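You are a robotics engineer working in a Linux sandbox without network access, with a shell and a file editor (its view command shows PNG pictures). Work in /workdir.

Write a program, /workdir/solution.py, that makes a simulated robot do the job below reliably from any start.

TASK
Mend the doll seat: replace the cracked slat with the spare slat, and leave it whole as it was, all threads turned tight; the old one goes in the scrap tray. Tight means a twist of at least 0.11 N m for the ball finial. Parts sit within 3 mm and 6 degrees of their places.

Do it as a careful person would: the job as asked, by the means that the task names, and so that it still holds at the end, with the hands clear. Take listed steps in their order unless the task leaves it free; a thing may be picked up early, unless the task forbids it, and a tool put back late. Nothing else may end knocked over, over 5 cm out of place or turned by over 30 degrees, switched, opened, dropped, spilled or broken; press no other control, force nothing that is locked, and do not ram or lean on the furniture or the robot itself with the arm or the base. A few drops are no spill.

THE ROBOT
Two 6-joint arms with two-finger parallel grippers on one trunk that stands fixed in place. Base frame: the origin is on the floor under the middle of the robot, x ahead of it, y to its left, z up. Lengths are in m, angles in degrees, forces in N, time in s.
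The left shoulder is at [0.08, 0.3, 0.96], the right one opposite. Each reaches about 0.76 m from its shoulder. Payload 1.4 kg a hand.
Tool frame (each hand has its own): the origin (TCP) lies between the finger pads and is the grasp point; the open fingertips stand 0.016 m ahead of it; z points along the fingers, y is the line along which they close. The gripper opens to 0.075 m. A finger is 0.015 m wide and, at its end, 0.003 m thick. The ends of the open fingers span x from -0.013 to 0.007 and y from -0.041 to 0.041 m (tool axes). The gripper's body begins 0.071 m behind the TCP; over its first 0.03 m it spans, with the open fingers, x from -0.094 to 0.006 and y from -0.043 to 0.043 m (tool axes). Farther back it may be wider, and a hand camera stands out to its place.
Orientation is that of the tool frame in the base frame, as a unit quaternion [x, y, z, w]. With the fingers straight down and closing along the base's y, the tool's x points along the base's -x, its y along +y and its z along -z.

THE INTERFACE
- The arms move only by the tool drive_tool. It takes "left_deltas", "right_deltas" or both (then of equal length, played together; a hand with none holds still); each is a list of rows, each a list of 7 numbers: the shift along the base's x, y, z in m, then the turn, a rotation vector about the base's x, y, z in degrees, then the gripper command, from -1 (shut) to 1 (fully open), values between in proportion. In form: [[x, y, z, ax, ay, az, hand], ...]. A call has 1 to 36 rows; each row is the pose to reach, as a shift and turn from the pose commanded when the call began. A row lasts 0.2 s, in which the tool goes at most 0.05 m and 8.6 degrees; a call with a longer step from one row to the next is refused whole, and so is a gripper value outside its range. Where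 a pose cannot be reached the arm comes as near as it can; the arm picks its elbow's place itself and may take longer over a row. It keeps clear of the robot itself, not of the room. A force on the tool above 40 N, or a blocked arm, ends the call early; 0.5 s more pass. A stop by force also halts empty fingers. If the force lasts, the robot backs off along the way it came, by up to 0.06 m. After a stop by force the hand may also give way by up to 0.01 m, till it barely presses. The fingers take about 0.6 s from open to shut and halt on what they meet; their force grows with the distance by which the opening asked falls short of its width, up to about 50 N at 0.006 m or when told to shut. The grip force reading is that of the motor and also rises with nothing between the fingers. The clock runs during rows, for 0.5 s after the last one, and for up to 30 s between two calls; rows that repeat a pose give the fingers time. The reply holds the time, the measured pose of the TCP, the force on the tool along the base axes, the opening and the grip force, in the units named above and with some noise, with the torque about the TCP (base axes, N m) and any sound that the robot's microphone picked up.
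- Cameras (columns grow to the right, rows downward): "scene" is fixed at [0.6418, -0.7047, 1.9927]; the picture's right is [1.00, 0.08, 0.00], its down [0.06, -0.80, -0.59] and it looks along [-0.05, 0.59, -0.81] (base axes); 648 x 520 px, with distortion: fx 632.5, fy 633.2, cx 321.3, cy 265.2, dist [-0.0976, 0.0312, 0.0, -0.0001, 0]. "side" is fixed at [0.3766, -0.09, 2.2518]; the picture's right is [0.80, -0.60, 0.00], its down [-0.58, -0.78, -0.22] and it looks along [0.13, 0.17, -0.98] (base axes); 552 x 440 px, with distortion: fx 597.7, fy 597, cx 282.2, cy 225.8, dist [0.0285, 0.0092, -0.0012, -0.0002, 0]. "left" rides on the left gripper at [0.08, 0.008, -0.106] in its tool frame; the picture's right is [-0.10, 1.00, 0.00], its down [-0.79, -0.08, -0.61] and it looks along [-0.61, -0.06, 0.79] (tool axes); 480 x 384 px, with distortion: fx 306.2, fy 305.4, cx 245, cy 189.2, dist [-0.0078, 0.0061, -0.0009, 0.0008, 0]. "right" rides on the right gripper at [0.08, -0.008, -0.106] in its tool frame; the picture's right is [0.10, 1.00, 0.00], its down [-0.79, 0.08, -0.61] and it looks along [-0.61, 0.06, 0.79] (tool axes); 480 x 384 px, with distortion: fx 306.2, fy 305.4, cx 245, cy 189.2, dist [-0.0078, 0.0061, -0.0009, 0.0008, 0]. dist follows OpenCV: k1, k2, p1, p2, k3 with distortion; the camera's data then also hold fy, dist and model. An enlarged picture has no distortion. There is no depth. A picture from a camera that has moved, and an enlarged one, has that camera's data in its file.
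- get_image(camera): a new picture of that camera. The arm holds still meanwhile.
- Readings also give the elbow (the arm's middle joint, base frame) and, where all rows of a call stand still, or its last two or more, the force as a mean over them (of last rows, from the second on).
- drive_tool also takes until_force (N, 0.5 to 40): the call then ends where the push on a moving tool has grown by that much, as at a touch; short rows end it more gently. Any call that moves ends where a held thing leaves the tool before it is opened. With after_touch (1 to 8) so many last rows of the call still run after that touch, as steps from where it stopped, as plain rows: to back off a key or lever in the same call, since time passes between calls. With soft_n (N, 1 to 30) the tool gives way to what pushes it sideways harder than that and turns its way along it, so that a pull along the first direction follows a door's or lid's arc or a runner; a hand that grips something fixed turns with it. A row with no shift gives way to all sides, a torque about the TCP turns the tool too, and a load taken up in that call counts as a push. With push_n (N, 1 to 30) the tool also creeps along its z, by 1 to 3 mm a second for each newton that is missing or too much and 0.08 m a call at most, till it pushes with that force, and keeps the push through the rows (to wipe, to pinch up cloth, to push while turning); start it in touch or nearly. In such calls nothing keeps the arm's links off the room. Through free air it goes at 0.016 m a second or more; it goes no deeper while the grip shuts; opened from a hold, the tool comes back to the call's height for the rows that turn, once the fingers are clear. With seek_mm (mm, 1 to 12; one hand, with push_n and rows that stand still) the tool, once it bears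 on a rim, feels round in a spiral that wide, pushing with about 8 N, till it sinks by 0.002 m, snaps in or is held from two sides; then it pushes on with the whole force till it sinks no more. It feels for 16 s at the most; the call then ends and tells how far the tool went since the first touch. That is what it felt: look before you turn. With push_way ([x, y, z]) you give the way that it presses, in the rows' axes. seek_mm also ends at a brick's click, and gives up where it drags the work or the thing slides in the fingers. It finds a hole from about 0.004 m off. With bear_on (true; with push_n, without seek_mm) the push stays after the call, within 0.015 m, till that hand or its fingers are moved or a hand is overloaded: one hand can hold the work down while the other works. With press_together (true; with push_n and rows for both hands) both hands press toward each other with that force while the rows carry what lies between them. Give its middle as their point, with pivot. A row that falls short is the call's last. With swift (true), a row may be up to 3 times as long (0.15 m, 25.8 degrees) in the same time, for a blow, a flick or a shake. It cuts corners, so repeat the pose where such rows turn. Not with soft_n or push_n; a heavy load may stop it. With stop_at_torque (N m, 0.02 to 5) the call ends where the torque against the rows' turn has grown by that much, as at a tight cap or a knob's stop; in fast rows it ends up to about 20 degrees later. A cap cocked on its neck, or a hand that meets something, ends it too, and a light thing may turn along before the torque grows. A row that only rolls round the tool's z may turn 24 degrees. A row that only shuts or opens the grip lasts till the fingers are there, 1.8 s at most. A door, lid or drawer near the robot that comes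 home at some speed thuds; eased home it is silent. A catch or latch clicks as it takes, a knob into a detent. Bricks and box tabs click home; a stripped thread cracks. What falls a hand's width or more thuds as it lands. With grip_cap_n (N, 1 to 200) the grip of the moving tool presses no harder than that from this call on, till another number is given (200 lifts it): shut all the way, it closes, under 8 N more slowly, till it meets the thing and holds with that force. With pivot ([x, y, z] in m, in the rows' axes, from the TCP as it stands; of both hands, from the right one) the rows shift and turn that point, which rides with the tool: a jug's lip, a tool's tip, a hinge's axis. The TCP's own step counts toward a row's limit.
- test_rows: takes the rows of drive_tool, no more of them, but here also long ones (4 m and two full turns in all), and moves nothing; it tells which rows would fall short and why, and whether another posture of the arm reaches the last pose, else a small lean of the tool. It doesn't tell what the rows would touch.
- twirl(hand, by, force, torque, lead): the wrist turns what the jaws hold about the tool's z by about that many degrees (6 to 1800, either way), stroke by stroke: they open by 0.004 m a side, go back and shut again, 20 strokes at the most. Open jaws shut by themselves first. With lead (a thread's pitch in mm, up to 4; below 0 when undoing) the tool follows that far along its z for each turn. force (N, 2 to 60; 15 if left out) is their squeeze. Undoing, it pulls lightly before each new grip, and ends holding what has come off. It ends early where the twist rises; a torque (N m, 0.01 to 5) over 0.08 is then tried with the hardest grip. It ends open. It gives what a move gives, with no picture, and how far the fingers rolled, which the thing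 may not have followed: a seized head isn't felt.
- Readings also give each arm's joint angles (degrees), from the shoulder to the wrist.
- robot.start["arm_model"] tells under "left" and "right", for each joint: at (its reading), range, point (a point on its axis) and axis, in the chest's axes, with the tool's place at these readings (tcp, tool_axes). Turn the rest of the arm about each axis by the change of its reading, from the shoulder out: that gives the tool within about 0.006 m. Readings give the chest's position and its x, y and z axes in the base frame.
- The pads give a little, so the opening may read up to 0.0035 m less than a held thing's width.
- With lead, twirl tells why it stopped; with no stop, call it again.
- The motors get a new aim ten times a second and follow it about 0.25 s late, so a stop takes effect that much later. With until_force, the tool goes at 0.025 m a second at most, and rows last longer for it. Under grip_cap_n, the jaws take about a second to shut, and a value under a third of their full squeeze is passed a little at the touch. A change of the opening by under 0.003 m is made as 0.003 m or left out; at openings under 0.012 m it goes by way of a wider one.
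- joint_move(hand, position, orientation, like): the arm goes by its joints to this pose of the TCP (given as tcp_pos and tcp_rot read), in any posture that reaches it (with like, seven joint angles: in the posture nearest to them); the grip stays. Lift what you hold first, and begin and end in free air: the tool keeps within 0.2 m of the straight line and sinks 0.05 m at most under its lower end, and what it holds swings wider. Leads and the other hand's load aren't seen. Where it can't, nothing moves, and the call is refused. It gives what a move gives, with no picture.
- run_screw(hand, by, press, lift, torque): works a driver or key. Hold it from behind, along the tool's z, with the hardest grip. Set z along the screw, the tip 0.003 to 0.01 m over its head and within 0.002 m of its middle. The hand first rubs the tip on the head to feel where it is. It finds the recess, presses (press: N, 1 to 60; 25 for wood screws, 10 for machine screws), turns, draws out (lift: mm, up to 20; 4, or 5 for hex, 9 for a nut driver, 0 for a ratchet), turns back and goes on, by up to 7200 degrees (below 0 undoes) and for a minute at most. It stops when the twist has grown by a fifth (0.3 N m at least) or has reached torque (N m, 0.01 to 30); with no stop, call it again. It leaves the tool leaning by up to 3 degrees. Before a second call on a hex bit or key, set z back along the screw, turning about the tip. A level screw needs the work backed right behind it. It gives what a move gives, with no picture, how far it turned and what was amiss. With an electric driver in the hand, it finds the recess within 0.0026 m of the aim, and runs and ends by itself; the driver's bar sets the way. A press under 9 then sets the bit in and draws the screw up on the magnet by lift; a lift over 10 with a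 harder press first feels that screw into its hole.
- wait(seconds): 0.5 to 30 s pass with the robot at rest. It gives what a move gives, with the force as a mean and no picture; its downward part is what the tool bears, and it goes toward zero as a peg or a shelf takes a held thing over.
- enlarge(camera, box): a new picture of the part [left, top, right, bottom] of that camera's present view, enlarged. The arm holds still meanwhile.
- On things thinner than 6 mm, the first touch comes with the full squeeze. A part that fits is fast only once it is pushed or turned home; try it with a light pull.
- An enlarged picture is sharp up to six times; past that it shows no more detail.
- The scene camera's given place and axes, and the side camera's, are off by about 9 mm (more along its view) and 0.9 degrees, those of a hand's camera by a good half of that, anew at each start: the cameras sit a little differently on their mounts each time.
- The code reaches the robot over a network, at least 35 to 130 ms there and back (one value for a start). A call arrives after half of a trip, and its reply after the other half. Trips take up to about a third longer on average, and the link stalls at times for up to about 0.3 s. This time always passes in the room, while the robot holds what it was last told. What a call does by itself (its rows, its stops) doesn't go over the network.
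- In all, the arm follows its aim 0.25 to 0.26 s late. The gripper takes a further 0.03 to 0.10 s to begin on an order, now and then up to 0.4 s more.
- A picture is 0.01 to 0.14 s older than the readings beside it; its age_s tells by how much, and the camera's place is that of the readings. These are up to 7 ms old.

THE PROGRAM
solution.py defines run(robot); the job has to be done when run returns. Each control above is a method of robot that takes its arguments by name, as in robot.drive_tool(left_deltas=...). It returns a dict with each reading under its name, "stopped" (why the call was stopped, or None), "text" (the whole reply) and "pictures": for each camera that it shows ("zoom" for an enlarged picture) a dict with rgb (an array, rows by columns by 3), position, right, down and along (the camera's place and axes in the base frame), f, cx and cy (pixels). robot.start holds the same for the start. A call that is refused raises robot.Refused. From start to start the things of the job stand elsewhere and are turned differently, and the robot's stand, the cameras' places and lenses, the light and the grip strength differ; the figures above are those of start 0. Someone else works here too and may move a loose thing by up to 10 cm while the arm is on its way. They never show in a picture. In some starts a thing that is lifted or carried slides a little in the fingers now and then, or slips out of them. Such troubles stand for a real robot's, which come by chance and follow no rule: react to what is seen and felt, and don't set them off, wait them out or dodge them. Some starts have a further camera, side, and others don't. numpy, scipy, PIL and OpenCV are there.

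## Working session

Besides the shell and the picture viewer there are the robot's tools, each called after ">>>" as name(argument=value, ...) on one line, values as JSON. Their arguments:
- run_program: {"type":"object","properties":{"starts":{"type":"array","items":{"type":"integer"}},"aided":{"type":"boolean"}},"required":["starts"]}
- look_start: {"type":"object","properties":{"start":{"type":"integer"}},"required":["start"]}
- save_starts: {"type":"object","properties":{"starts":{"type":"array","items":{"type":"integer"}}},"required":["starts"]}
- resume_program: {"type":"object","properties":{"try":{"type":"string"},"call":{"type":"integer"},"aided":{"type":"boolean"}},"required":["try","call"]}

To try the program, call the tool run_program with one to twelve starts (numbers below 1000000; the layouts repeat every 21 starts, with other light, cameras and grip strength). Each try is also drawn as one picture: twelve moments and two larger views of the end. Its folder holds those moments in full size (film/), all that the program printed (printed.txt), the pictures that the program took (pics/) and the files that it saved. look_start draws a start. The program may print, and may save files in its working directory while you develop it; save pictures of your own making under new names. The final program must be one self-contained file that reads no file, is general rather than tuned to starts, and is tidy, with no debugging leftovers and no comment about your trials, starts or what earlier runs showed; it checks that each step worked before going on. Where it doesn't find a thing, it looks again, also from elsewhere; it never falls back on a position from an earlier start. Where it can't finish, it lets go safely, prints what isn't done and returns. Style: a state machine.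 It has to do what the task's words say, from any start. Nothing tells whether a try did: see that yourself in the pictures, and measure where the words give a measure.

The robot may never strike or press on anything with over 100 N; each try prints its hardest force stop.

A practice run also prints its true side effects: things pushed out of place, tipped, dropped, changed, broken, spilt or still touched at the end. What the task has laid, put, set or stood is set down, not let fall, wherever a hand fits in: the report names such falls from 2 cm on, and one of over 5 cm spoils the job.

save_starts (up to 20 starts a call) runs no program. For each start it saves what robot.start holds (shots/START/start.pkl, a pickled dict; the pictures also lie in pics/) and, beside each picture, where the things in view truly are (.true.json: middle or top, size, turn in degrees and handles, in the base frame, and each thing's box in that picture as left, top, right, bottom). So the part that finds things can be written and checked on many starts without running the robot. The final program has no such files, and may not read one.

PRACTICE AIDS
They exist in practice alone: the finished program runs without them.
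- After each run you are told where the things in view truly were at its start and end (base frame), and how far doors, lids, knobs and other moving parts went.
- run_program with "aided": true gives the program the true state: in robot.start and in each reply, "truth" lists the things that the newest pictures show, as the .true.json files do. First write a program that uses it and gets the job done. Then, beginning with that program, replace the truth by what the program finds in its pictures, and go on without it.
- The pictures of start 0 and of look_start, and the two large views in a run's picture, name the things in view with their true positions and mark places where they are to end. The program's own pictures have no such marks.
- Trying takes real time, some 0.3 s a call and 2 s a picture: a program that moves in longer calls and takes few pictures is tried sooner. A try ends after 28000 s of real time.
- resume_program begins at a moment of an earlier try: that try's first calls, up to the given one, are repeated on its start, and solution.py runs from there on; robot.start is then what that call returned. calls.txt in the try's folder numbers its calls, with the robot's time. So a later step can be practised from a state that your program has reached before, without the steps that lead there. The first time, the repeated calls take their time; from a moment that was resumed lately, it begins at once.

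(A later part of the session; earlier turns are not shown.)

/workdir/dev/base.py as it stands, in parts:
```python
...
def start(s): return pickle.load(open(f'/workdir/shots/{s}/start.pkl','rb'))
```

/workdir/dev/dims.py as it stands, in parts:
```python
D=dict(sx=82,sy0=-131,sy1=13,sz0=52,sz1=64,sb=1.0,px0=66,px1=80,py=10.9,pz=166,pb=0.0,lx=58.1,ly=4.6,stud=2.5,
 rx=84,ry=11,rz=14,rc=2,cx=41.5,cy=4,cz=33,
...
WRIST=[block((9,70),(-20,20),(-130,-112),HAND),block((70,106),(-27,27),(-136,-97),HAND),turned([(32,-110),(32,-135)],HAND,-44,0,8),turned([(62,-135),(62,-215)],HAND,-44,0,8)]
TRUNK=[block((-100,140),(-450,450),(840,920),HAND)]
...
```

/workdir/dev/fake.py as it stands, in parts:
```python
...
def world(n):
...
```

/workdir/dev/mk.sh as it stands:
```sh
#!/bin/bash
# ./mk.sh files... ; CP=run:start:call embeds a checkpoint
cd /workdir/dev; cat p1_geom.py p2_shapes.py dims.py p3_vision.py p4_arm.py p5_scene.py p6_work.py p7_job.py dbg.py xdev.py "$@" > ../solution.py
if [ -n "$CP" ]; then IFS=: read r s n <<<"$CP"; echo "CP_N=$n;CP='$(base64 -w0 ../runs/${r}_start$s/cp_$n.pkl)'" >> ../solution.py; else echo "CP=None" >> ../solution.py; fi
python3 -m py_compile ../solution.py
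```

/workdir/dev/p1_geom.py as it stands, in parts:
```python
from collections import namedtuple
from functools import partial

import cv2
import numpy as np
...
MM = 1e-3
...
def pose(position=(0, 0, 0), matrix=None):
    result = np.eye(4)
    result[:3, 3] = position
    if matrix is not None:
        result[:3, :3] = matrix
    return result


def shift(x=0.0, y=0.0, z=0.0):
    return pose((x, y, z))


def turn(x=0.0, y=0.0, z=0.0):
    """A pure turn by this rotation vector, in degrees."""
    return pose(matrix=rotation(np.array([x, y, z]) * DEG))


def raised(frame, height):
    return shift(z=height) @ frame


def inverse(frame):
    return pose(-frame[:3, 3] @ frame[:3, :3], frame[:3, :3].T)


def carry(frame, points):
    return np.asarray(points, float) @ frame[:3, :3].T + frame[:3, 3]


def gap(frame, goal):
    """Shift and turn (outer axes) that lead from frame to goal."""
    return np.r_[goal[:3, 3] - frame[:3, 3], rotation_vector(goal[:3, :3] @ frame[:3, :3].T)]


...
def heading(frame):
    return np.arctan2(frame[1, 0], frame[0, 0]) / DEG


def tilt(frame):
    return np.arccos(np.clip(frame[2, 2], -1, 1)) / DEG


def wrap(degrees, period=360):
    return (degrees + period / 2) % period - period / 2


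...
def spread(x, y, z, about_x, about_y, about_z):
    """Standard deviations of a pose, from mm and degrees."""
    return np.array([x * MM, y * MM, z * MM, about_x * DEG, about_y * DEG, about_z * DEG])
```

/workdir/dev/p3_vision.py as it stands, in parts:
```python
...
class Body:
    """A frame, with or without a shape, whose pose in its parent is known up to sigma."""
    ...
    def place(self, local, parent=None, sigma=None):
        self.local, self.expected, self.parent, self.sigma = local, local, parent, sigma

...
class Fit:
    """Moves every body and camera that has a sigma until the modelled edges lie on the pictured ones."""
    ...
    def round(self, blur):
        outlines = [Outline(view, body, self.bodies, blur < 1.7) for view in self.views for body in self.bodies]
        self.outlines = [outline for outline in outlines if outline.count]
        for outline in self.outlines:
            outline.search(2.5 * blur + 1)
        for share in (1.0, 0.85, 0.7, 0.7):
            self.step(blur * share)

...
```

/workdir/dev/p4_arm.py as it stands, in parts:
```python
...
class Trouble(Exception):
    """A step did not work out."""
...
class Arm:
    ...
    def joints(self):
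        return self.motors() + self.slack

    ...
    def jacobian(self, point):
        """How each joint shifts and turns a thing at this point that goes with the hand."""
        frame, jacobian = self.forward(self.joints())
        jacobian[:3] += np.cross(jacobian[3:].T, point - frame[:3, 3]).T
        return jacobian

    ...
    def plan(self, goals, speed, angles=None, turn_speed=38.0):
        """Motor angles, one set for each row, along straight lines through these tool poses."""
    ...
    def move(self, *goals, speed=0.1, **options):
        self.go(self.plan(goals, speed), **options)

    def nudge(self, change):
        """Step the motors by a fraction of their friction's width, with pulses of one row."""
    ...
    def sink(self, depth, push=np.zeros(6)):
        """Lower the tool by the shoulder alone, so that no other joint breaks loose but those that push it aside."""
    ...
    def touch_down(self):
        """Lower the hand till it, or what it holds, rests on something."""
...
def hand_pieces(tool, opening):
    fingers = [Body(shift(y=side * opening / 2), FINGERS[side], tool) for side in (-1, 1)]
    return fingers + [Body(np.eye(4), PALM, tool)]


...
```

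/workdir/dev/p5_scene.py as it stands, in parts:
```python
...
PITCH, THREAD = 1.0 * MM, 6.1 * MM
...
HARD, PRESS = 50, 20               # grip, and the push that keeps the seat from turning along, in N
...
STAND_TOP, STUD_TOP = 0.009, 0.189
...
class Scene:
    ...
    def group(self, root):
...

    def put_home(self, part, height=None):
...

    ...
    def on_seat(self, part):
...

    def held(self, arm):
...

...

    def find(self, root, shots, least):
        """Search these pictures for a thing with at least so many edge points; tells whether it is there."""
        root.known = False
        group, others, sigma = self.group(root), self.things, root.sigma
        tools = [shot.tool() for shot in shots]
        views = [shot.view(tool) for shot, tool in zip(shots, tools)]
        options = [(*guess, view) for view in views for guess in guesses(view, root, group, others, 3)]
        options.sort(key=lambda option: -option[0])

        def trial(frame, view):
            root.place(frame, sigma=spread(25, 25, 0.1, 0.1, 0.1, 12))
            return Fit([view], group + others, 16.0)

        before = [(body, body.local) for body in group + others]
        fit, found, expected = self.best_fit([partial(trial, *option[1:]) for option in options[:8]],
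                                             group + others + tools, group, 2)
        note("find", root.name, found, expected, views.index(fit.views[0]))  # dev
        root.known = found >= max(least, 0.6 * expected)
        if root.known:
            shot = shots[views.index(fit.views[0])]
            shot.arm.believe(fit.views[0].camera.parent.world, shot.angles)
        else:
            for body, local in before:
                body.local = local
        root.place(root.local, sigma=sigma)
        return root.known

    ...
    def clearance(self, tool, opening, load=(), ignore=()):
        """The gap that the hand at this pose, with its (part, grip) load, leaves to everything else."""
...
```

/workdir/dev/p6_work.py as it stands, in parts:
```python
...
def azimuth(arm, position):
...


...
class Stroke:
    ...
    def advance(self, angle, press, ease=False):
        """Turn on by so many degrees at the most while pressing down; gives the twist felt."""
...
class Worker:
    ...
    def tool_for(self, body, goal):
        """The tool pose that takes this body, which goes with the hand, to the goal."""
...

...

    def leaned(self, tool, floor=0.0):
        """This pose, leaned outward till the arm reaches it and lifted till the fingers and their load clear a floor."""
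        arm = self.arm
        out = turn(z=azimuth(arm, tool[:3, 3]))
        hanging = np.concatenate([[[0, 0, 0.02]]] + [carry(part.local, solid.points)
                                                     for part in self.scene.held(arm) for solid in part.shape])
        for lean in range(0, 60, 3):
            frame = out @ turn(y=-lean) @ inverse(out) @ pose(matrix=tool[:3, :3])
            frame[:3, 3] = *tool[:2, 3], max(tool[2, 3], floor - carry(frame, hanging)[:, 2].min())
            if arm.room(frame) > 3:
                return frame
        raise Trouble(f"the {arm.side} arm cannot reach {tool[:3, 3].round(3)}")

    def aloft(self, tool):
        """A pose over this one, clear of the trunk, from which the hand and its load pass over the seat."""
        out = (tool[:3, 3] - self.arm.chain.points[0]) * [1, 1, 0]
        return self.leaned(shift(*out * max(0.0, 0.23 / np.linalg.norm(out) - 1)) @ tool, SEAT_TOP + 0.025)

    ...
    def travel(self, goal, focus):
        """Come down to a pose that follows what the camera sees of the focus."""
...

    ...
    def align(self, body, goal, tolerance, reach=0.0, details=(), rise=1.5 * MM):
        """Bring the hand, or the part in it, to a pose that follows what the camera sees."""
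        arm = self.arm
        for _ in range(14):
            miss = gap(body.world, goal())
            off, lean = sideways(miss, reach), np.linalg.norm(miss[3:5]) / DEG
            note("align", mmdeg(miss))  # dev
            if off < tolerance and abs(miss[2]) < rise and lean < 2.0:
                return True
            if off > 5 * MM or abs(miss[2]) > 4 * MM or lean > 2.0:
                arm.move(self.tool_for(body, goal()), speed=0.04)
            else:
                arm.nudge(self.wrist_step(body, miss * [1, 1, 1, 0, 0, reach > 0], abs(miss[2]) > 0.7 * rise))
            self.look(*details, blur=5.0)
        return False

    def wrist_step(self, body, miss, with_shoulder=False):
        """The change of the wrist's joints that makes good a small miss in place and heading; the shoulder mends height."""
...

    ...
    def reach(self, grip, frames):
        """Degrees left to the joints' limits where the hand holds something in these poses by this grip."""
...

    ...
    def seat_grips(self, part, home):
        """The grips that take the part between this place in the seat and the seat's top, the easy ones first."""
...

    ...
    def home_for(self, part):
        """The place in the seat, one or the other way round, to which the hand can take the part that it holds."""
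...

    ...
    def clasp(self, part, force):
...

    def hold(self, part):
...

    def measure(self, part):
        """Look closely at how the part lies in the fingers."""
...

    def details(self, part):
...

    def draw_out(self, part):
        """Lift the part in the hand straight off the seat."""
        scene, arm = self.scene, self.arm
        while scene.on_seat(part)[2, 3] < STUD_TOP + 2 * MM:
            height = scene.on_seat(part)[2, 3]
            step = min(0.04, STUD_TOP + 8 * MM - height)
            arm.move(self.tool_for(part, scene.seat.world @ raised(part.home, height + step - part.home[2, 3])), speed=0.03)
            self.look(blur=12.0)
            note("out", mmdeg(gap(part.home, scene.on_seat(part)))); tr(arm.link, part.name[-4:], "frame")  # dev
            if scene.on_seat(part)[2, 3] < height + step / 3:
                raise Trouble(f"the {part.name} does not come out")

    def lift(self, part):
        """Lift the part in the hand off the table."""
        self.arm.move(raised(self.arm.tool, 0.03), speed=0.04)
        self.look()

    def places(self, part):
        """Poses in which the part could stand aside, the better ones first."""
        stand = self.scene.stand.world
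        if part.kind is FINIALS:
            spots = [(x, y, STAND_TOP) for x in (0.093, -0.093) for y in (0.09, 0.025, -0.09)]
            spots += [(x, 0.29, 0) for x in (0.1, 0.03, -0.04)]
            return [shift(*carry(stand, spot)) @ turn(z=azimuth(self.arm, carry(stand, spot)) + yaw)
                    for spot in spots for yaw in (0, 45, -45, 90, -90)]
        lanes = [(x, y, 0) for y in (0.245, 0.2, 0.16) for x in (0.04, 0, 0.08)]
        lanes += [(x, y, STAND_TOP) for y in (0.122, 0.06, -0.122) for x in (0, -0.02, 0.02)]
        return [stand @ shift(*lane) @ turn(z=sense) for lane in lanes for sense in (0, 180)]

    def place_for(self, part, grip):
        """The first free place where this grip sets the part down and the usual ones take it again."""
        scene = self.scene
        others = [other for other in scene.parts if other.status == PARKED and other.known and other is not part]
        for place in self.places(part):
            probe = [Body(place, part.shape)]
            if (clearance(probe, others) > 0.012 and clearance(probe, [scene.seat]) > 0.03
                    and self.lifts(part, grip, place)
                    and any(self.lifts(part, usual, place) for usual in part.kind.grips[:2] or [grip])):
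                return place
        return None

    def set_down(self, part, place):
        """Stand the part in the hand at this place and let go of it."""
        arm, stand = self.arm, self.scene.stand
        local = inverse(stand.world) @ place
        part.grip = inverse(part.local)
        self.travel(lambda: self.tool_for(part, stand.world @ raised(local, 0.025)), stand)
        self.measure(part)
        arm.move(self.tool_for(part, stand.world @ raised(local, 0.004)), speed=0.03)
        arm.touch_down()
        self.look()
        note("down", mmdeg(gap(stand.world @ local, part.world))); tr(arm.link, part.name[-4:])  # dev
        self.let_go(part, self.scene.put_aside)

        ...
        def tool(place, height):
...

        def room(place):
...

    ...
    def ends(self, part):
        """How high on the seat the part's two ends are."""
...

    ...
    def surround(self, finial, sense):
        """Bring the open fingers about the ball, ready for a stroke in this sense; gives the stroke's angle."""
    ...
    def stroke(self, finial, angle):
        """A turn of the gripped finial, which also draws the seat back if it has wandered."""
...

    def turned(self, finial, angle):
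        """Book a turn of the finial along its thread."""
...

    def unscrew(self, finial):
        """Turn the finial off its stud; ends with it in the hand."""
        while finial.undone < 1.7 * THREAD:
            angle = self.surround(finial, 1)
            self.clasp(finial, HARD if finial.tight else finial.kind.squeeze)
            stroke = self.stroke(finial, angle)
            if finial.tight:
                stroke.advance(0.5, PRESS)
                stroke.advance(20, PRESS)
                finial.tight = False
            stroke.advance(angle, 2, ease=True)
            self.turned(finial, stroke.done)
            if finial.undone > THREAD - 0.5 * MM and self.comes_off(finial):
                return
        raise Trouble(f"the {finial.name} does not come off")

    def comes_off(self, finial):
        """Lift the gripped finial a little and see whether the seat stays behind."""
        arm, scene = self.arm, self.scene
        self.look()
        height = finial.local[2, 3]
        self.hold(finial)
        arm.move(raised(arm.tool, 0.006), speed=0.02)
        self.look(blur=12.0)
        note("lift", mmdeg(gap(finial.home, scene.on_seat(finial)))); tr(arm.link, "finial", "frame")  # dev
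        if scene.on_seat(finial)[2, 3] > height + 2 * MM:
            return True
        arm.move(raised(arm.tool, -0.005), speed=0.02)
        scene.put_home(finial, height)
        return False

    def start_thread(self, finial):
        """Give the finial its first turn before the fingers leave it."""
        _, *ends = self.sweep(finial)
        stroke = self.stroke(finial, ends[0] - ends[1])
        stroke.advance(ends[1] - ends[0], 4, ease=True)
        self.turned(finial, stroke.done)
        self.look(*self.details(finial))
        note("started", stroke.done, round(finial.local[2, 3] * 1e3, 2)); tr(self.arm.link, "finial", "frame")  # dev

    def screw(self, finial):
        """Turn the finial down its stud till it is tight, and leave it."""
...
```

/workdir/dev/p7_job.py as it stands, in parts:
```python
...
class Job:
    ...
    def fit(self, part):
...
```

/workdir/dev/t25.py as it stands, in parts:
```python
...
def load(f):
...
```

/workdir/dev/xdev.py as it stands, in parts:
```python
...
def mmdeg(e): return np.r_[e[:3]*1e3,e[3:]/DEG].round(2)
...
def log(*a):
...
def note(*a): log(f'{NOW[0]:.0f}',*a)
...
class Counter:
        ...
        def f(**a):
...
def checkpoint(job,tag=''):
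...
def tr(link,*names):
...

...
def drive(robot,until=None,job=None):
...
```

View /workdir/v/a.png

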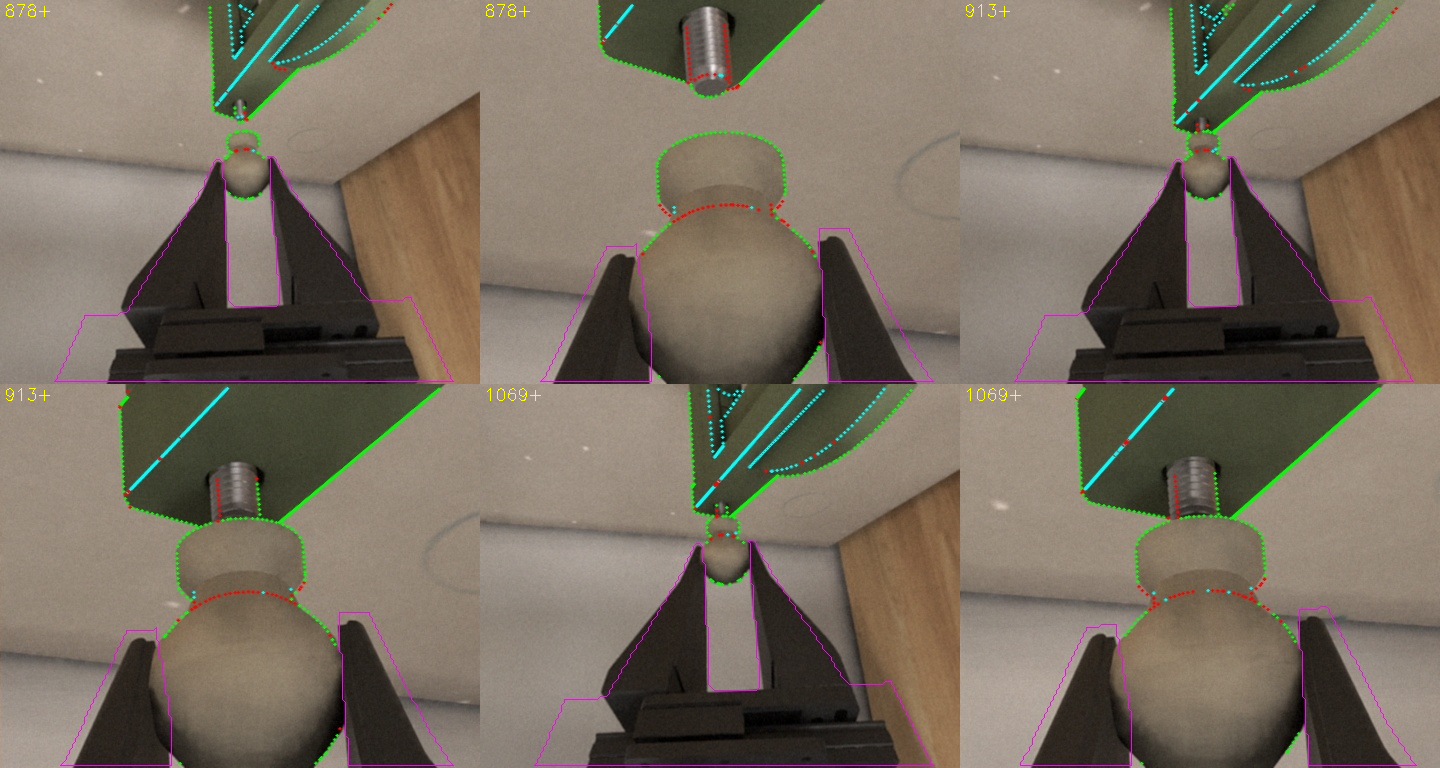

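```bash
cd /workdir/runs; for s in 2 3; do echo == $s; tail -n 42 035_start$s/log.txt | grep -v "^ *File\|~~\|\^\^" | cut -c1-190 | tail -n 26 | head -n 20; done
```

```text
== 2
268 align [-0.25  0.02 -0.72  0.06 -0.04  0.06]
268 height 185.77 5.19
      truth ('doll se', 499, 191, 815, -5.0, 0) ('ball fi', 432, 256, 921, 41.0, 0) ('ball fi', 575, 244, 916, -4.0, 0)
      look#106 [-2.  -0.1  0.5  1.8 -1.1 -3.3] seat [509. 263.] -2 seat:70/74 stand:112/113 lowest:19/27 toprai:44/44 firstf:17/17 second:13/14 spares:29/29
      look#108 [-2.  -0.3  0.2  1.7 -1.  -3.2] seat [506. 265.] -2 seat:74/79 stand:114/114 lowest:18/27 toprai:44/47 firstf:18/18 second:16/16 spares:32/33
278 lift [ 0.57 -1.21  8.06  0.08  0.03  0.39]
      truth ('doll se', 498, 192, 816, -4.0, 1) ('ball fi', 432, 255, 924, -151.0, 1) ('ball fi', 575, 245, 916, -4.0, 1)
      look#110 [-2.1 -0.4 -0.2  1.9 -1.1 -3.1] seat [502. 269.] -3 seat:46/71 stand:112/112 lowest:18/26 toprai:35/45 firstf:19/19 second:6/21 spares:35/35
280 out [ 0.74 -5.06 15.06  0.14  0.68  0.42]
      truth ('doll se', 492, 195, 819, -4.0, 3) ('ball fi', 429, 257, 930, -152.0, 3) ('ball fi', 572, 248, 917, -4.0, 3)
## cp 110 park first finial t=280.2
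280 place [93.   90.    9.   -0.    0.21 71.34]
      look#115 [-2.1  0.   0.1  2.1 -1.6 -3. ] seat [502. 269.] -3 stand:72/116 firstf:12/17 spares:51/51
   REPLY 116 stopped stopped in row 6 (left hand): the force on the tool passed its limit at 40 N (the readings are from after the stop); the commanded pose is now the measured one
   REPLY 116 stops so far 1, the hardest at 40 N
   REPLY 116 stopped in row 6 (left hand) the force on the tool passed its limit at 40 N (the readings are from after the stop); the commanded pose is now the measured one
   REPLY 117 stops so far 1, the hardest at 40 N
EXC Traceback (most recent call last):
    checkpoint(j,tag);st[0](*st[1:])
    self.left.set_down(part, place)
== 3
250 height 185.35 4.72
      truth ('doll se', 443, 91, 815, -15.0, 0) ('ball fi', 390, 167, 921, -133.0, 0) ('ball fi', 528, 129, 916, -15.0, 0)
266 lagerr [ 0.51 -1.87  1.11 -1.32 -0.73 -1.47] 0 170
      look#105 [-0.2  0.2 -0.5 -0.9  0.3 -0.4] seat [461. 150.] -15 seat:106/114 stand:75/75 lowest:19/33 toprai:47/47 firstf:40/40
266 align [-0.46  0.6   0.49  0.05 -0.09 -0.21]
266 height 185.83 5.19
      truth ('doll se', 443, 91, 815, -15.0, 0) ('ball fi', 389, 167, 921, 35.0, 0) ('ball fi', 528, 129, 916, -15.0, 0)
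      look#108 [-0.2 -0.2 -0.1 -1.   1.3 -0.2] seat [461. 151.] -15 seat:68/75 stand:98/102 lowest:13/28 toprai:43/45 firstf:24/24 second:11/11 spares:37/38
      look#110 [-0.1 -0.4 -0.5 -1.1  1.4 -0.1] seat [457. 154.] -15 seat:70/75 stand:100/103 lowest:16/26 toprai:38/48 firstf:23/23 second:9/13 spares:36/36
276 lift [ 0.62 -2.09  9.77  0.09  0.18  0.23]
      truth ('doll se', 440, 93, 817, -15.0, 2) ('ball fi', 388, 167, 926, -156.0, 1) ('ball fi', 527, 131, 916, -14.0, 2)
      look#112 [-0.3 -0.5 -0.7 -1.   1.2 -0.2] seat [454. 159.] -15 seat:48/62 stand:95/101 lowest:14/26 toprai:32/47 firstf:25/25 second:8/16 spares:33/34
278 out [ 0.48 -4.66 15.25 -0.04  0.94  0.43]
      truth ('doll se', 435, 98, 819, -14.0, 3) ('ball fi', 385, 170, 930, -156.0, 3) ('ball fi', 524, 135, 917, -14.0, 3)
## cp 112 park first finial t=278.4
278 place [ 93.    90.     9.    -0.14   0.13 -46.78]
      look#117 [-0.3 -0.5 -0.7 -1.   1.2 -0.2] seat [453. 159.] -16 seat:0/96 stand:21/50 tray:61/63 lowest:0/27 middle:0/30 topsla:0/21 toprai:0/19 firstf:14/23 second:0/22
EXC Traceback (most recent call last):
    checkpoint(j,tag);st[0](*st[1:])
    self.left.set_down(part, place)
```

```bash
cd /workdir/runs; echo == 5; grep -E "^## cp|place|down" 035_start5/log.txt | tail -n 22 | cut -c1-150; echo == 8; tail -n 32 035_start8/log.txt | grep -v "^ *File\|~~\|\^\^" | cut -c1-190 | tail -n 22
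```

```text
== 5
666 down [-0.66 -0.57  1.93 -0.22 -0.17 -0.33]
## cp 336 remove top slat t=669.0
## cp 350 park top slat t=689.5
690 place [ 40. 200.   0.   0.   0.   0.]
706 down [-2.28  0.    0.72 -0.15 -0.01  0.3 ]
## cp 367 remove middle slat t=709.4
## cp 383 park middle slat t=732.5
732 place [ 40. 160.   0.   0.   0.   0.]
754 down [ 2.72 -0.77  1.2  -0.21  0.54 -1.67]
## cp 401 remove lowest slat t=757.6
## cp 426 hand_over lowest slat t=789.7
## cp 449 scrap lowest slat t=822.0
822 tray place [  0.     0.     0.     0.     0.   144.19] 0.012976147446103318
## cp 467 fetch spare slat t=851.6
## cp 487 park spare slat t=876.7
877 place [  0. 122.   9.   0.   0.   0.]
894 down [-6.82 -0.08 -3.   -0.18  1.69 -0.46]
## cp 505 fetch spare slat t=897.8
## cp 525 park spare slat t=919.9
920 place [  0. 122.   9.   0.   0.   0.]
937 down [-2.23 -1.29 -0.53 -0.82  1.09 -0.  ]
## cp 543 fetch spare slat t=940.6
== 8
      look#406 [-1.5 -0.3  0.9 -1.9  0.2 -2.5] seat [378. 109.] -5 seat:129/134 tray:66/138 lowest:24/24
776 out [ -0.44   0.87 115.09   0.68   0.31   0.01]
      truth ('doll se', 366, 48, 815, -6.0, 0) ('cracked', 370, 107, 917, -6.0, 1)
      look#408 [-1.6 -0.3  0.9 -1.9  0.3 -2.4] seat [379. 109.] -5 seat:115/119 tray:65/131 lowest:31/31
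778 out [ -0.15   0.49 133.73   0.05  -0.01   0.3 ]
      truth ('doll se', 366, 48, 815, -6.0, 0) ('cracked', 370, 107, 936, -6.0, 1)
## cp 408 hand_over lowest slat t=777.9
784 swivel [ 0.01  0.03  0.01 -0.03  0.01 -0.01]
      look#413 [-1.6 -0.3  0.9 -1.9  0.3 -2.4] seat [379. 109.] -5 lowest:171/177
      look#417 [-0.7  0.6  0.  -0.2  0.2 -0.6] seat [379. 109.] -5 lowest:28/28
      look#419 [-0.7  0.5  0.9 -1.8 -0.7  0. ] seat [379. 109.] -5 lowest:52/52
      look#421 [ 0.3 -1.   2.7 -0.1 -1.3 -2. ] seat [379. 109.] -5 lowest:52/56
798 align [ 4.05  0.92  1.38  1.94  0.44 -2.57]
      look#428 [ 0.3 -1.   2.7 -0.1 -1.3 -2. ] seat [379. 109.] -5 lowest:0/79
EXC Traceback (most recent call last):
    checkpoint(j,tag);st[0](*st[1:])
    right.align(right.arm.body, lambda: slat.world @ grip, 3 * MM, rise=2.5 * MM)
    self.look(*details, blur=5.0)
    return self.scene.look(self.arm, self.focus, details, blur)
    raise Missing(target)
<run_path>.Missing: the lowest slat is not where it was
```

```bash
cd /workdir/runs; echo == 11; tail -n 22 035_start11/log.txt | grep -v "^ *File\|~~\|\^\^" | cut -c1-190 | tail -n 14; grep -E "place|adjust|find" 035_start11/log.txt; echo == 14; tail -n 28 035_start14/log.txt | grep -v "^ *File\|~~\|\^\^" | cut -c1-190 | tail -n 16; echo == 17;  awk '/## cp .* remove top rail/{f=1} f' 035_start17/log.txt | grep -v "^ *File\|~~\|\^\^" | cut -c1-190 | tail -n 22
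```

```text
== 11
    checkpoint(j,tag);st[0](*st[1:])
    self.left.set_down(part, place)
    self.travel(lambda: self.tool_for(part, stand.world @ raised(local, 0.025)), stand)
    self.fly(goal())
    over = arm.angles_for(self.aloft(goal))
    return self.leaned(shift(*out * max(0.0, 0.23 / np.linalg.norm(out) - 1)) @ tool, SEAT_TOP + 0.025)
    raise Trouble(f"the {arm.side} arm cannot reach {tool[:3, 3].round(3)}")
<run_path>.Trouble: the left arm cannot reach [0.24 0.53 0.78]

44 find slat stand 89 119 5
44 find seat 96 108 4
44 find scrap tray 125 131 2
44 adjust 16 66.9
44 adjust 16 93.4
44 find spare slat 44 46 1
## cp 33 find_crack  t=44.4
327 place [93.   90.    9.    0.07 -0.06 26.5 ]
656 place [-93.    90.     9.    -0.    -0.12 109.01]
    self.left.set_down(part, place)
== 14
      look#554 [ 0.5 -0.6 -0.4 -2.4 -0.7 -3.4] seat [488. 119.] -76 seat:26/30 lowest:28/28
      look#556 [ 1.  -1.8  1.5 -2.  -1.  -5.5] seat [488. 118.] -77 seat:13/14 lowest:50/51
      look#558 [ 1.3 -2.   2.7 -3.6 -2.2 -6.2] seat [486. 117.] -75 seat:9/9 lowest:66/73
906 align [ 5.09  2.88  4.27  1.05  0.48 -4.32]
      look#560 [ 1.3 -1.   3.3 -2.7 -3.1 -7.7] seat [486. 117.] -75 seat:0/4 lowest:41/46
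907 align [ 4.28  0.22  0.33  0.55 -0.11  0.15]
      look#567 [ 1.3 -1.   3.3 -2.7 -3.1 -7.7] seat [486. 117.] -75 
919 align [  -6.2    61.2  -160.47  -52.35 -102.52  -33.63]
EXC Traceback (most recent call last):
    checkpoint(j,tag);st[0](*st[1:])
    right.align(right.arm.body, lambda: slat.world @ grip, 3 * MM, rise=2.5 * MM)
    arm.move(self.tool_for(body, goal()), speed=0.04)
    self.go(self.plan(goals, speed), **options)
    raise Trouble(f"the {self.side} arm cannot reach {moved(frame, step * part)[:3, 3].round(3)}")
<run_path>.Trouble: the right arm cannot reach [ 0.42 -0.05  1.25]

== 17
      look#387 [ 0.7 -0.6  1.   3.2 -1.5  0. ] seat [501. 333.] -74 seat:74/76 tray:26/30 toprai:99/113
694 align [-0.4   0.24  2.67  0.17 -0.31 -0.23]
      look#394 [ 0.7 -0.6  0.9  3.2 -1.7  0. ] seat [502. 333.] -74 seat:75/75 tray:27/33 toprai:102/110
700 align [ 0.57  0.4  -0.38  0.13 -0.2  -0.01]
      look#396 [ 0.7 -0.5  1.   3.2 -1.8  0. ] seat [501. 333.] -74 seat:79/87 tray:30/37 toprai:49/52
      look#398 [ 0.7 -0.7  0.9  3.1 -1.7  0. ] seat [501. 333.] -74 seat:56/56 tray:27/38 toprai:60/63
705 out [-1.32 -0.43 29.19  0.48 -0.28  0.27]
      truth ('doll se', 443, 309, 815, -73.0, 0) ('top rai', 499, 326, 932, -73.0, 0)
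## cp 398 park top rail t=705.0
705 place [ 40. 245.   0.   0.   0.   0.]
   REPLY 401 stopped stopped in row 6 (left hand): the held thing left the tool; the commanded pose is now the measured one
   REPLY 401 heard thud
   REPLY 401 stopped in row 6 (left hand) the held thing left the tool; the commanded pose is now the measured one
EXC Traceback (most recent call last):
    checkpoint(j,tag);st[0](*st[1:])
    self.left.set_down(part, place)
    self.travel(lambda: self.tool_for(part, stand.world @ raised(local, 0.025)), stand)
    self.fly(goal())
    arm.go(path + list(np.linspace(path[-1], over, count + 1)[1:]))
    raise Trouble(f"the {self.side} arm was stopped: {stopped}")
<run_path>.Trouble: the left arm was stopped: stopped in row 6 (left hand): the held thing left the tool; the commanded pose is now the measured one
```

```bash
cd /workdir/dev; cat t25.py | head -30; awk '/## cp 487/{f=1} f' ../runs/035_start5/log.txt | grep -E "^## cp|truth|swivel|down|align" | cut -c1-130 | head -30; ls ../runs/035_start17/film | head -20
```

```text
import pickle,io,sys
exec(open('/workdir/solution.py').read())
def load(f):
    class U(pickle.Unpickler):
        def persistent_load(s,k): return None if k=='robot' else globals()[k]
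        def find_class(s,m,n): return globals()[n] if n in globals() and not m.startswith(('numpy','builtins','copyreg')) else super().find_class(m,n)
    return U(open(f,'rb')).load()
if __name__=='__main__':
  import glob
  for r in sys.argv[1:]:
    for f in sorted(glob.glob(f'../runs/{r}/cp_*.pkl'),key=lambda f:int(f.split('_')[-1][:-4])):
        a=load(f).left.arm;print(f[-14:],a.kick.ravel(),(a.lag/DEG).ravel())
## cp 487 park spare slat t=876.7
885 swivel [-1.74 -0.05  1.99 -0.1  -0.21 -0.17]
894 down [-6.82 -0.08 -3.   -0.18  1.69 -0.46]
      truth ('spare s', 323, 408, 746, -54.0, 1) ('back sl', 388, 393, 737, -56.0, 0)
## cp 505 fetch spare slat t=897.8
907 align [ 1.61  0.29 -4.39 -0.4  -0.17 -0.14]
909 align [ 1.54 -0.06  0.81 -0.43 -0.3   0.19]
915 align [ 0.69  0.4   0.96 -0.23 -0.03  0.02]
## cp 525 park spare slat t=919.9
928 swivel [-0.01  0.02  0.16 -0.04 -0.08 -0.01]
937 down [-2.23 -1.29 -0.53 -0.82  1.09 -0.  ]
      truth ('spare s', 329, 405, 748, -54.0, 2)
## cp 543 fetch spare slat t=940.6
00_0s.png
01_22s.png
02_68s.png
03_93s.png
04_123s.png
05_157s.png
06_216s.png
07_276s.png
08_352s.png
09_446s.png
10_592s.png
11_709s.png
```

View /workdir/runs/035_start17/film.png

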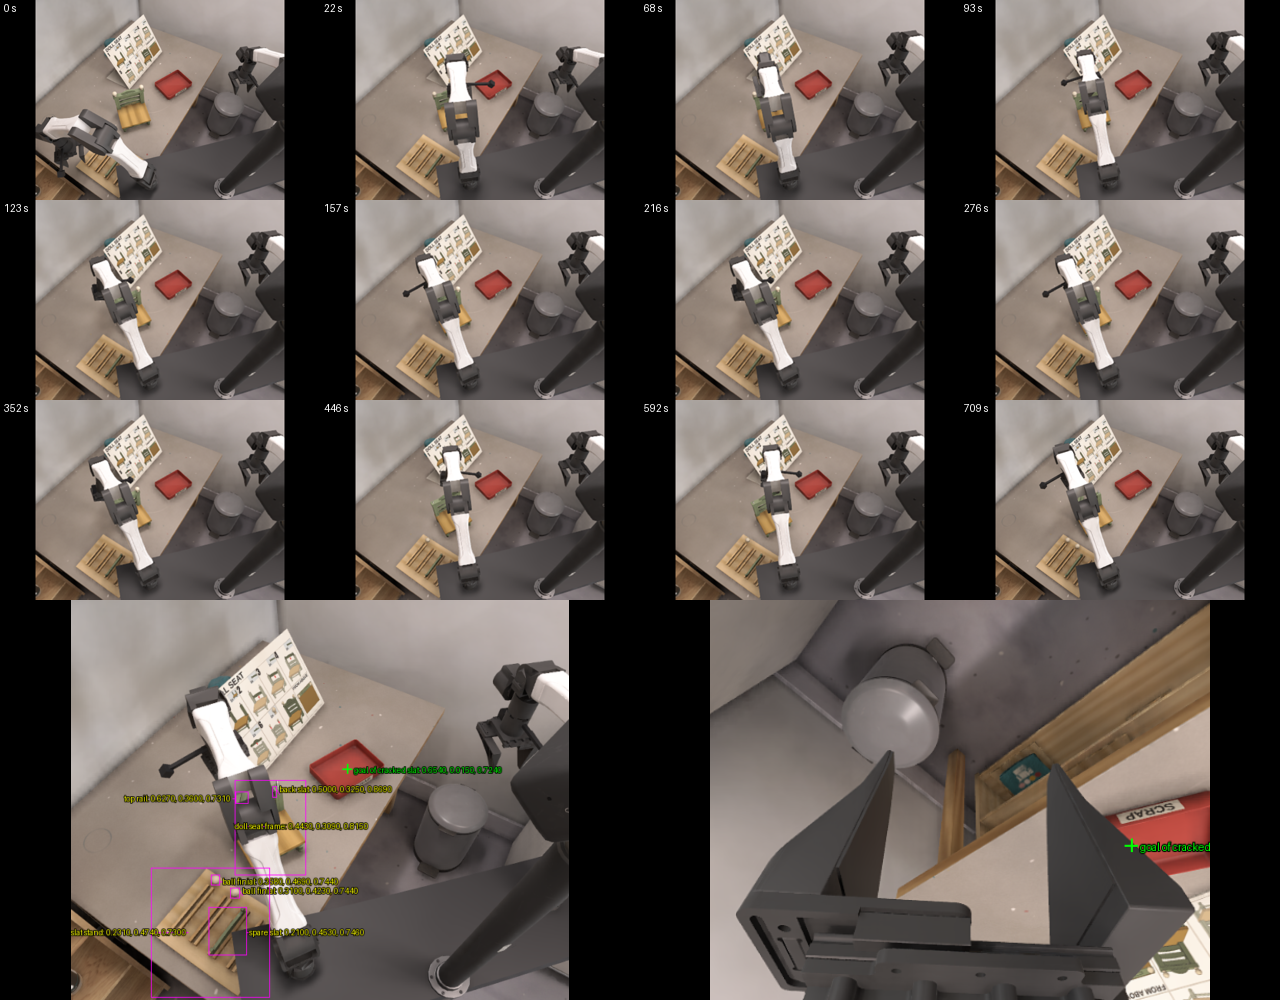

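```bash
cd /workdir/dev; cat > t30.py <<'E'
from t25 import *
for n in (505,543):
    j=load(f'../runs/035_start5/cp_{n}.pkl');L=j.left;sc=j.scene;p=sc.spare
    print(n,p.status,mmdeg(gap(np.eye(4),inverse(sc.stand.world)@p.world)))
    for h,home in enumerate(p.homes):
        for g in L.seat_grips(p,home):
            k=[i for i,x in enumerate(p.kind.grips) if x is g][0]
            print(' home',h,'grip',k,'reach',round(L.reach(g,[p.world,raised(p.world,.03)])),'clear',round(sc.clearance(p.world@g,.026,ignore=[p])*1e3,1),
              [(o.name,round(clearance([b for T in [Body(p.world@g,WRIST)] for b in [T,*hand_pieces(T,.026)]],[o])*1e3)) for o in sc.things+[Body(np.eye(4),TRUNK)][:0] if o is not p and clearance([b for T in [Body(p.world@g,WRIST)] for b in [T,*hand_pieces(T,.026)]],[o])<.004])
E
python3 t30.py; grep -c test_rows ../runs/035_start5/calls.txt; tail -n 12 ../runs/035_start5/calls.txt | cut -c1-200
```

```text
505 parked [ -6.4  116.94   8.27  -0.34   0.07  -0.47]
 home 0 grip 0 reach 38 clear -1.4 [('slat stand', -1)]
 home 0 grip 2 reach 37 clear 0.5 [('slat stand', 0)]
 home 0 grip 4 reach 38 clear 2.1 [('slat stand', 2)]
 home 0 grip 6 reach 37 clear 2.5 [('slat stand', 2)]
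 home 1 grip 1 reach 9 clear -1.4 [('slat stand', -1)]
 home 1 grip 3 reach 6 clear 0.4 [('slat stand', 0)]
 home 1 grip 5 reach 9 clear 1.8 [('slat stand', 2)]
 home 1 grip 7 reach 6 clear 2.0 [('slat stand', 2)]
543 parked [  0.38 120.07   7.77  -0.37   0.02  -0.34]
 home 0 grip 0 reach 40 clear 1.2 [('slat stand', 1)]
 home 0 grip 2 reach 38 clear 1.2 [('slat stand', 1)]
 home 0 grip 4 reach 40 clear 1.6 [('slat stand', 2)]
 home 0 grip 6 reach 38 clear 2.0 [('slat stand', 2)]
 home 1 grip 1 reach 8 clear 1.0 [('slat stand', 1)]
 home 1 grip 3 reach 5 clear 1.1 [('slat stand', 1)]
 home 1 grip 5 reach 8 clear 1.6 [('slat stand', 2)]
 home 1 grip 7 reach 5 clear 2.0 [('slat stand', 2)]
18
534 930.5 s enlarge
535 930.6 s enlarge
536 933.0 s drive_tool
537 934.6 s drive_tool
538 936.2 s drive_tool
539 937.2 s drive_tool
540 937.3 s get_image
541 938.8 s drive_tool
542 940.6 s drive_tool
543 940.7 s get_image
544 941.4 s test_rows
545 941.6 s test_rows
```

```bash
cd /workdir/dev; cat > ed.py <<'E'
def sub(f,a,b,n=1):
    s=open(f).read(); assert s.count(a)==n,(f,a,s.count(a)); open(f,'w').write(s.replace(a,b))
def between(f,a,b,new):
    s=open(f).read(); assert s.count(a)==1,(f,a,s.count(a)); i=s.index(a); k=s.index(b,i+1) if b else len(s); open(f,'w').write(s[:i]+new+s[k:])
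E
python3 - <<'E'
from ed import *
sub('dims.py','stud=2.5','stud=3.0')
sub('p5_scene.py','''    def find(self, root, shots, least):
''','''    def apart(self, part, fit):
        """The held part's pose on the seat by these pictures, allowing that the seat may have been lifted along."""
        seat, hand = self.seat, part.parent
        before = [(body, body.local, body.sigma) for body in (*self.group(seat), hand, part)]
        seat.place(seat.local, sigma=spread(6, 6, 6, 4, 4, 3))
        hand.sigma = None
        Fit(fit.views, self.group(seat) + [part], 10.0)
        result = self.on_seat(part)
        for body, local, sigma in before:
            body.local, body.sigma = local, sigma
        return result

    def find(self, root, shots, least):
''')
between('p6_work.py','    def comes_off(self','    def start_thread','''    def comes_off(self, finial):
        """Lift the gripped finial a little and see whether the seat stays behind."""
        arm, scene = self.arm, self.scene
        self.look(*self.details(finial))
        height, begin = finial.local[2, 3], arm.tool
        self.hold(finial)
        arm.move(raised(begin, 0.007), speed=0.02)
        rise = scene.apart(finial, self.look(*self.details(finial), blur=12.0))[2, 3] - height
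        note("lift", round(rise * 1e3, 1), round((arm.tool[2, 3] - begin[2, 3]) * 1e3, 1), mmdeg(gap(finial.home, scene.on_seat(finial)))); tr(arm.link, "finial", "frame")  # dev
        if rise > 3 * MM:
            return True
        arm.move(begin, speed=0.02)
        scene.put_home(finial, height)
        return False

''')
sub('p6_work.py',"finial.undone > THREAD - 0.5 * MM and","finial.undone > THREAD - 0.35 * MM and")
between('p6_work.py','    def draw_out(self','    def lift(self','''    def draw_out(self, part):
        """Lift the part in the hand straight off the seat."""
        scene, arm = self.scene, self.arm
        height = scene.on_seat(part)[2, 3]
        while height < STUD_TOP + 3 * MM:
            step = min(0.04, STUD_TOP + 10 * MM - height)
            arm.move(self.tool_for(part, scene.seat.world @ raised(part.home, height + step - part.home[2, 3])), speed=0.03)
            rise = scene.apart(part, self.look(blur=12.0))[2, 3] - height
            note("out", round(rise * 1e3, 1), mmdeg(gap(part.home, scene.on_seat(part)))); tr(arm.link, part.name[-4:], "frame")  # dev
            if rise < step / 4:
                raise Trouble(f"the {part.name} does not come out")
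            height += rise

''')
sub('p6_work.py','''            else:
                arm.nudge(self.wrist_step(''','''            elif tilt(arm.tool) < 130:
                arm.nudge(arm.plan([self.tool_for(body, goal())], 1.0)[-1] - arm.joints())
            else:
                arm.nudge(self.wrist_step(''')
between('p6_work.py','    def leaned(self','    def aloft','''    def leaned(self, tool, floor=0.0):
        """This pose, leaned outward till the arm reaches it and lifted till the fingers and their load clear a floor."""
        arm = self.arm
        out = turn(z=azimuth(arm, tool[:3, 3]))
        inward = np.sign(wrap(heading(out) - heading(tool) - 180))
        hanging = np.concatenate([[[0, 0, 0.02]]] + [carry(part.local, solid.points)
                                                     for part in self.scene.held(arm) for solid in part.shape])
        for yaw, lean in product((0, 10, 25), range(0, 60, 3)):
            frame = out @ turn(y=-lean) @ inverse(out) @ turn(z=inward * yaw) @ pose(matrix=tool[:3, :3])
            frame[:3, 3] = *tool[:2, 3], max(tool[2, 3], floor - carry(frame, hanging)[:, 2].min())
            if arm.room(frame) > 3:
                return frame
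        raise Trouble(f"the {arm.side} arm cannot reach {tool[:3, 3].round(3)}")

''')
sub('p1_geom.py','from functools import partial\n','from functools import partial\nfrom itertools import product\n')
sub('p6_work.py','def places(self, part):','def places(self, part, grip):')
sub('p6_work.py','self.places(part):','self.places(part, grip):')
sub('p6_work.py','''turn(z=azimuth(self.arm, carry(stand, spot)) + yaw)
                    for spot in spots for yaw in (0, 45, -45, 90, -90)]''','''turn(z=azimuth(self.arm, carry(stand, spot)) + yaw + 180 - heading(grip))
                    for spot in spots for yaw in (0, 30, -30, 60, -60)]''')
sub('p6_work.py','for y in (0.122, 0.06, -0.122)','for y in (0.127, -0.127)')
sub('p6_work.py','''        arm.move(self.tool_for(part, stand.world @ raised(local, 0.004)), speed=0.03)
        arm.touch_down()
''','''        arm.move(self.tool_for(part, stand.world @ raised(local, 0.006)), speed=0.03)
        self.look()
        self.align(part, lambda: stand.world @ raised(local, 0.005), 2.5 * MM, part.kind.reach, rise=3 * MM)
        arm.touch_down()
''')
E
cat > e27.py <<'E'
def fin_truth(j,f):
    P=f.world[:3,3]+[0,0,.0155];T=[t for t in j.link.robot.truth if 'finial' in t['name']]
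    t=min(T,key=lambda t:np.linalg.norm(np.array(t['centre'])[:2]-P[:2]));return round(t['centre'][2]*1e3),t['tilt'],t['yaw']
def peck(j,f,off):
    L=j.left;arm=L.arm;sc=j.scene;home=L.home_for(f)
    look=turn(z=heading(sc.seat.world@home@inverse(f.local))+180)
    def over(h): return shift(*look[:3,:3]@[off[0]*MM,off[1]*MM,0])@sc.seat.world@raised(home,STUD_TOP+h-home[2,3])
    def poised():
        swing=arm.jacobian(f.world[:3,3])[:3,1]
        return shift(*swing[:2]/swing[2]*(L.ends(f).min()-STUD_TOP-.001))@over(.0035)
    ok=L.align(f,poised,.25*MM,0,L.details(f))
    arm.sink(L.ends(f).max()-STUD_TOP+5*MM);L.measure(f)
    d=look[:3,:3].T@(f.world[:3,3]-(sc.seat.world@home)[:3,3])
    log('PECK',off,ok,(d*1e3).round(2),round(tilt(f.world),1),fin_truth(j,f))
def unpeck(j,f):
    arm=j.left.arm;arm.sink(-(STUD_TOP+.004-j.left.ends(f).min()));j.left.measure(f)
def run(robot):
    j=drive(robot,'remove');L=j.left;sc=j.scene;f=sc.finials[0];arm=L.arm
    try:
        if abs(robot.start['left_tcp_pos'][0]-.3077)<1e-3:
            while f.undone<7.6*MM:
                angle=L.surround(f,1);log('OVER',round(f.undone*1e3,2),fin_truth(j,f));L.clasp(f,HARD if f.tight else 20);st=L.stroke(f,angle)
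                if f.tight: st.advance(.5,PRESS);st.advance(20,PRESS);f.tight=False
                st.advance(angle,2,ease=True);L.turned(f,st.done)
                if f.undone>5.5*MM: L.look(*L.details(f));log('OVER held',round(f.undone*1e3,2),fin_truth(j,f))
            log('OFF',L.comes_off(f))
        else: L.unscrew(f)
        L.draw_out(f);home=L.home_for(f)
        L.travel(lambda:L.tool_for(f,sc.seat.world@raised(home,STUD_TOP+.012-home[2,3])),sc.seat);L.measure(f);checkpoint(j,'above')
        for off in [(0,0),(.6,0),(-.6,0),(0,.6),(0,-.6),(1.2,0),(-1.2,0),(0,1.2),(0,-1.2)]:
            peck(j,f,off);unpeck(j,f)
        peck(j,f,(0,0));sc.put_home(f,sc.on_seat(f)[2,3]);f.undone=THREAD
        L.start_thread(f);log('STARTED',fin_truth(j,f));L.screw(f);log('END',fin_truth(j,f))
    except Exception as e: log('EXC',traceback.format_exc()[-1500:]);print('EXC',repr(e)[:200])
E
./mk.sh e27.py
```

```text
(no output)
```

>>> run_program(starts=[0,3,8], aided=true)

```text
start 0: the program ran to its end; ended at 846 s after 528 calls; force stops 0; side effects: none; picture: runs/036_start0/film.png
truly, at the start (base frame, m): doll seat frame middle [0.509, 0.222, 0.815], turned 30.0 degrees; spare slat middle [0.203, 0.344, 0.746], turned -63.0 degrees; back slat middle [0.479, 0.273, 0.835], turned 30.0 degrees; back slat middle [0.479, 0.273, 0.869], turned 30.0 degrees; top rail middle [0.479, 0.273, 0.903], turned 30.0 degrees; ball finial middle [0.417, 0.237, 0.916], turned 30.0 degrees; ball finial middle [0.542, 0.309, 0.916], turned 30.0 degrees; cracked slat middle [0.479, 0.273, 0.801], turned 30.0 degrees; scrap top [0.683, -0.094, 0.724], turned -41.0 degrees; slat stand middle [0.23, 0.358, 0.73], turned -63.0 degrees; scrap tray middle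 [0.683, -0.094, 0.737], turned -41.0 degrees
truly, at the end (base frame, m): doll seat frame middle [0.51, 0.212, 0.815], turned 26.0 degrees; spare slat middle [0.203, 0.344, 0.746], turned -63.0 degrees; back slat middle [0.484, 0.265, 0.835], turned 26.0 degrees; back slat middle [0.484, 0.265, 0.869], turned 26.0 degrees; top rail middle [0.484, 0.265, 0.903], turned 26.0 degrees; ball finial middle [0.419, 0.233, 0.916], turned 12.0 degrees; ball finial middle [0.548, 0.296, 0.916], turned 26.0 degrees; cracked slat middle [0.484, 0.265, 0.801], turned 26.0 degrees; scrap top [0.683, -0.094, 0.724], turned -41.0 degrees; slat stand middle [0.23, 0.358, 0.73], turned -63.0 degrees

start 3: the program ran to its end; ended at 812 s after 524 calls; force stops 0; side effects: none; picture: runs/036_start3/film.png
truly, at the start (base frame, m): doll seat frame middle [0.446, 0.089, 0.815], turned -19.0 degrees; spare slat middle [0.291, 0.289, 0.746], turned -40.0 degrees; back slat middle [0.465, 0.145, 0.835], turned -19.0 degrees; back slat middle [0.465, 0.145, 0.869], turned -19.0 degrees; top rail middle [0.465, 0.145, 0.903], turned -19.0 degrees; ball finial middle [0.396, 0.168, 0.916], turned -19.0 degrees; ball finial middle [0.533, 0.122, 0.916], turned -19.0 degrees; cracked slat middle [0.465, 0.145, 0.801], turned -19.0 degrees; scrap top [0.737, -0.176, 0.724], turned -66.0 degrees; slat stand middle [0.311, 0.312, 0.73], turned -40.0 degrees; scrap tray middle [0.737, -0.176, 0.737], turned -66.0 degrees
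truly, at the end (base frame, m): doll seat frame middle [0.443, 0.093, 0.815], turned -18.0 degrees; spare slat middle [0.291, 0.289, 0.746], turned -40.0 degrees; back slat middle [0.46, 0.149, 0.835], turned -18.0 degrees; back slat middle [0.461, 0.149, 0.869], turned -18.0 degrees; top rail middle [0.461, 0.149, 0.903], turned -18.0 degrees; ball finial middle [0.392, 0.171, 0.916], turned 2.0 degrees; ball finial middle [0.53, 0.127, 0.916], turned -18.0 degrees; cracked slat middle [0.46, 0.149, 0.801], turned -18.0 degrees; scrap top [0.737, -0.176, 0.724], turned -66.0 degrees; slat stand middle [0.311, 0.312, 0.73], turned -40.0 degrees

start 8: the program ran to its end; ended at 764 s after 466 calls; force stops 0; side effects: none; picture: runs/036_start8/film.png
truly, at the start (base frame, m): doll seat frame middle [0.371, 0.044, 0.815], turned -8.0 degrees; spare slat middle [0.217, 0.318, 0.746], turned -47.0 degrees; back slat middle [0.379, 0.103, 0.835], turned -8.0 degrees; back slat middle [0.379, 0.103, 0.869], turned -8.0 degrees; top rail middle [0.379, 0.103, 0.903], turned -8.0 degrees; ball finial middle [0.308, 0.113, 0.916], turned -8.0 degrees; ball finial middle [0.451, 0.092, 0.916], turned -8.0 degrees; cracked slat middle [0.379, 0.103, 0.801], turned -8.0 degrees; scrap top [0.601, -0.12, 0.724], turned -50.0 degrees; slat stand middle [0.239, 0.339, 0.73], turned -47.0 degrees; scrap tray middle [0.601, -0.12, 0.737], turned -50.0 degrees
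truly, at the end (base frame, m): doll seat frame middle [0.372, 0.045, 0.815], turned -9.0 degrees; spare slat middle [0.217, 0.318, 0.746], turned -47.0 degrees; back slat middle [0.381, 0.103, 0.835], turned -9.0 degrees; back slat middle [0.381, 0.103, 0.869], turned -9.0 degrees; top rail middle [0.381, 0.103, 0.903], turned -9.0 degrees; ball finial middle [0.309, 0.114, 0.916], turned 6.0 degrees; ball finial middle [0.452, 0.092, 0.916], turned -9.0 degrees; cracked slat middle [0.381, 0.103, 0.801], turned -9.0 degrees; scrap top [0.601, -0.12, 0.724], turned -50.0 degrees; slat stand middle [0.239, 0.339, 0.73], turned -47.0 degrees; scrap tray middle [0.601, -0.12, 0.737], turned -50.0 degrees
```

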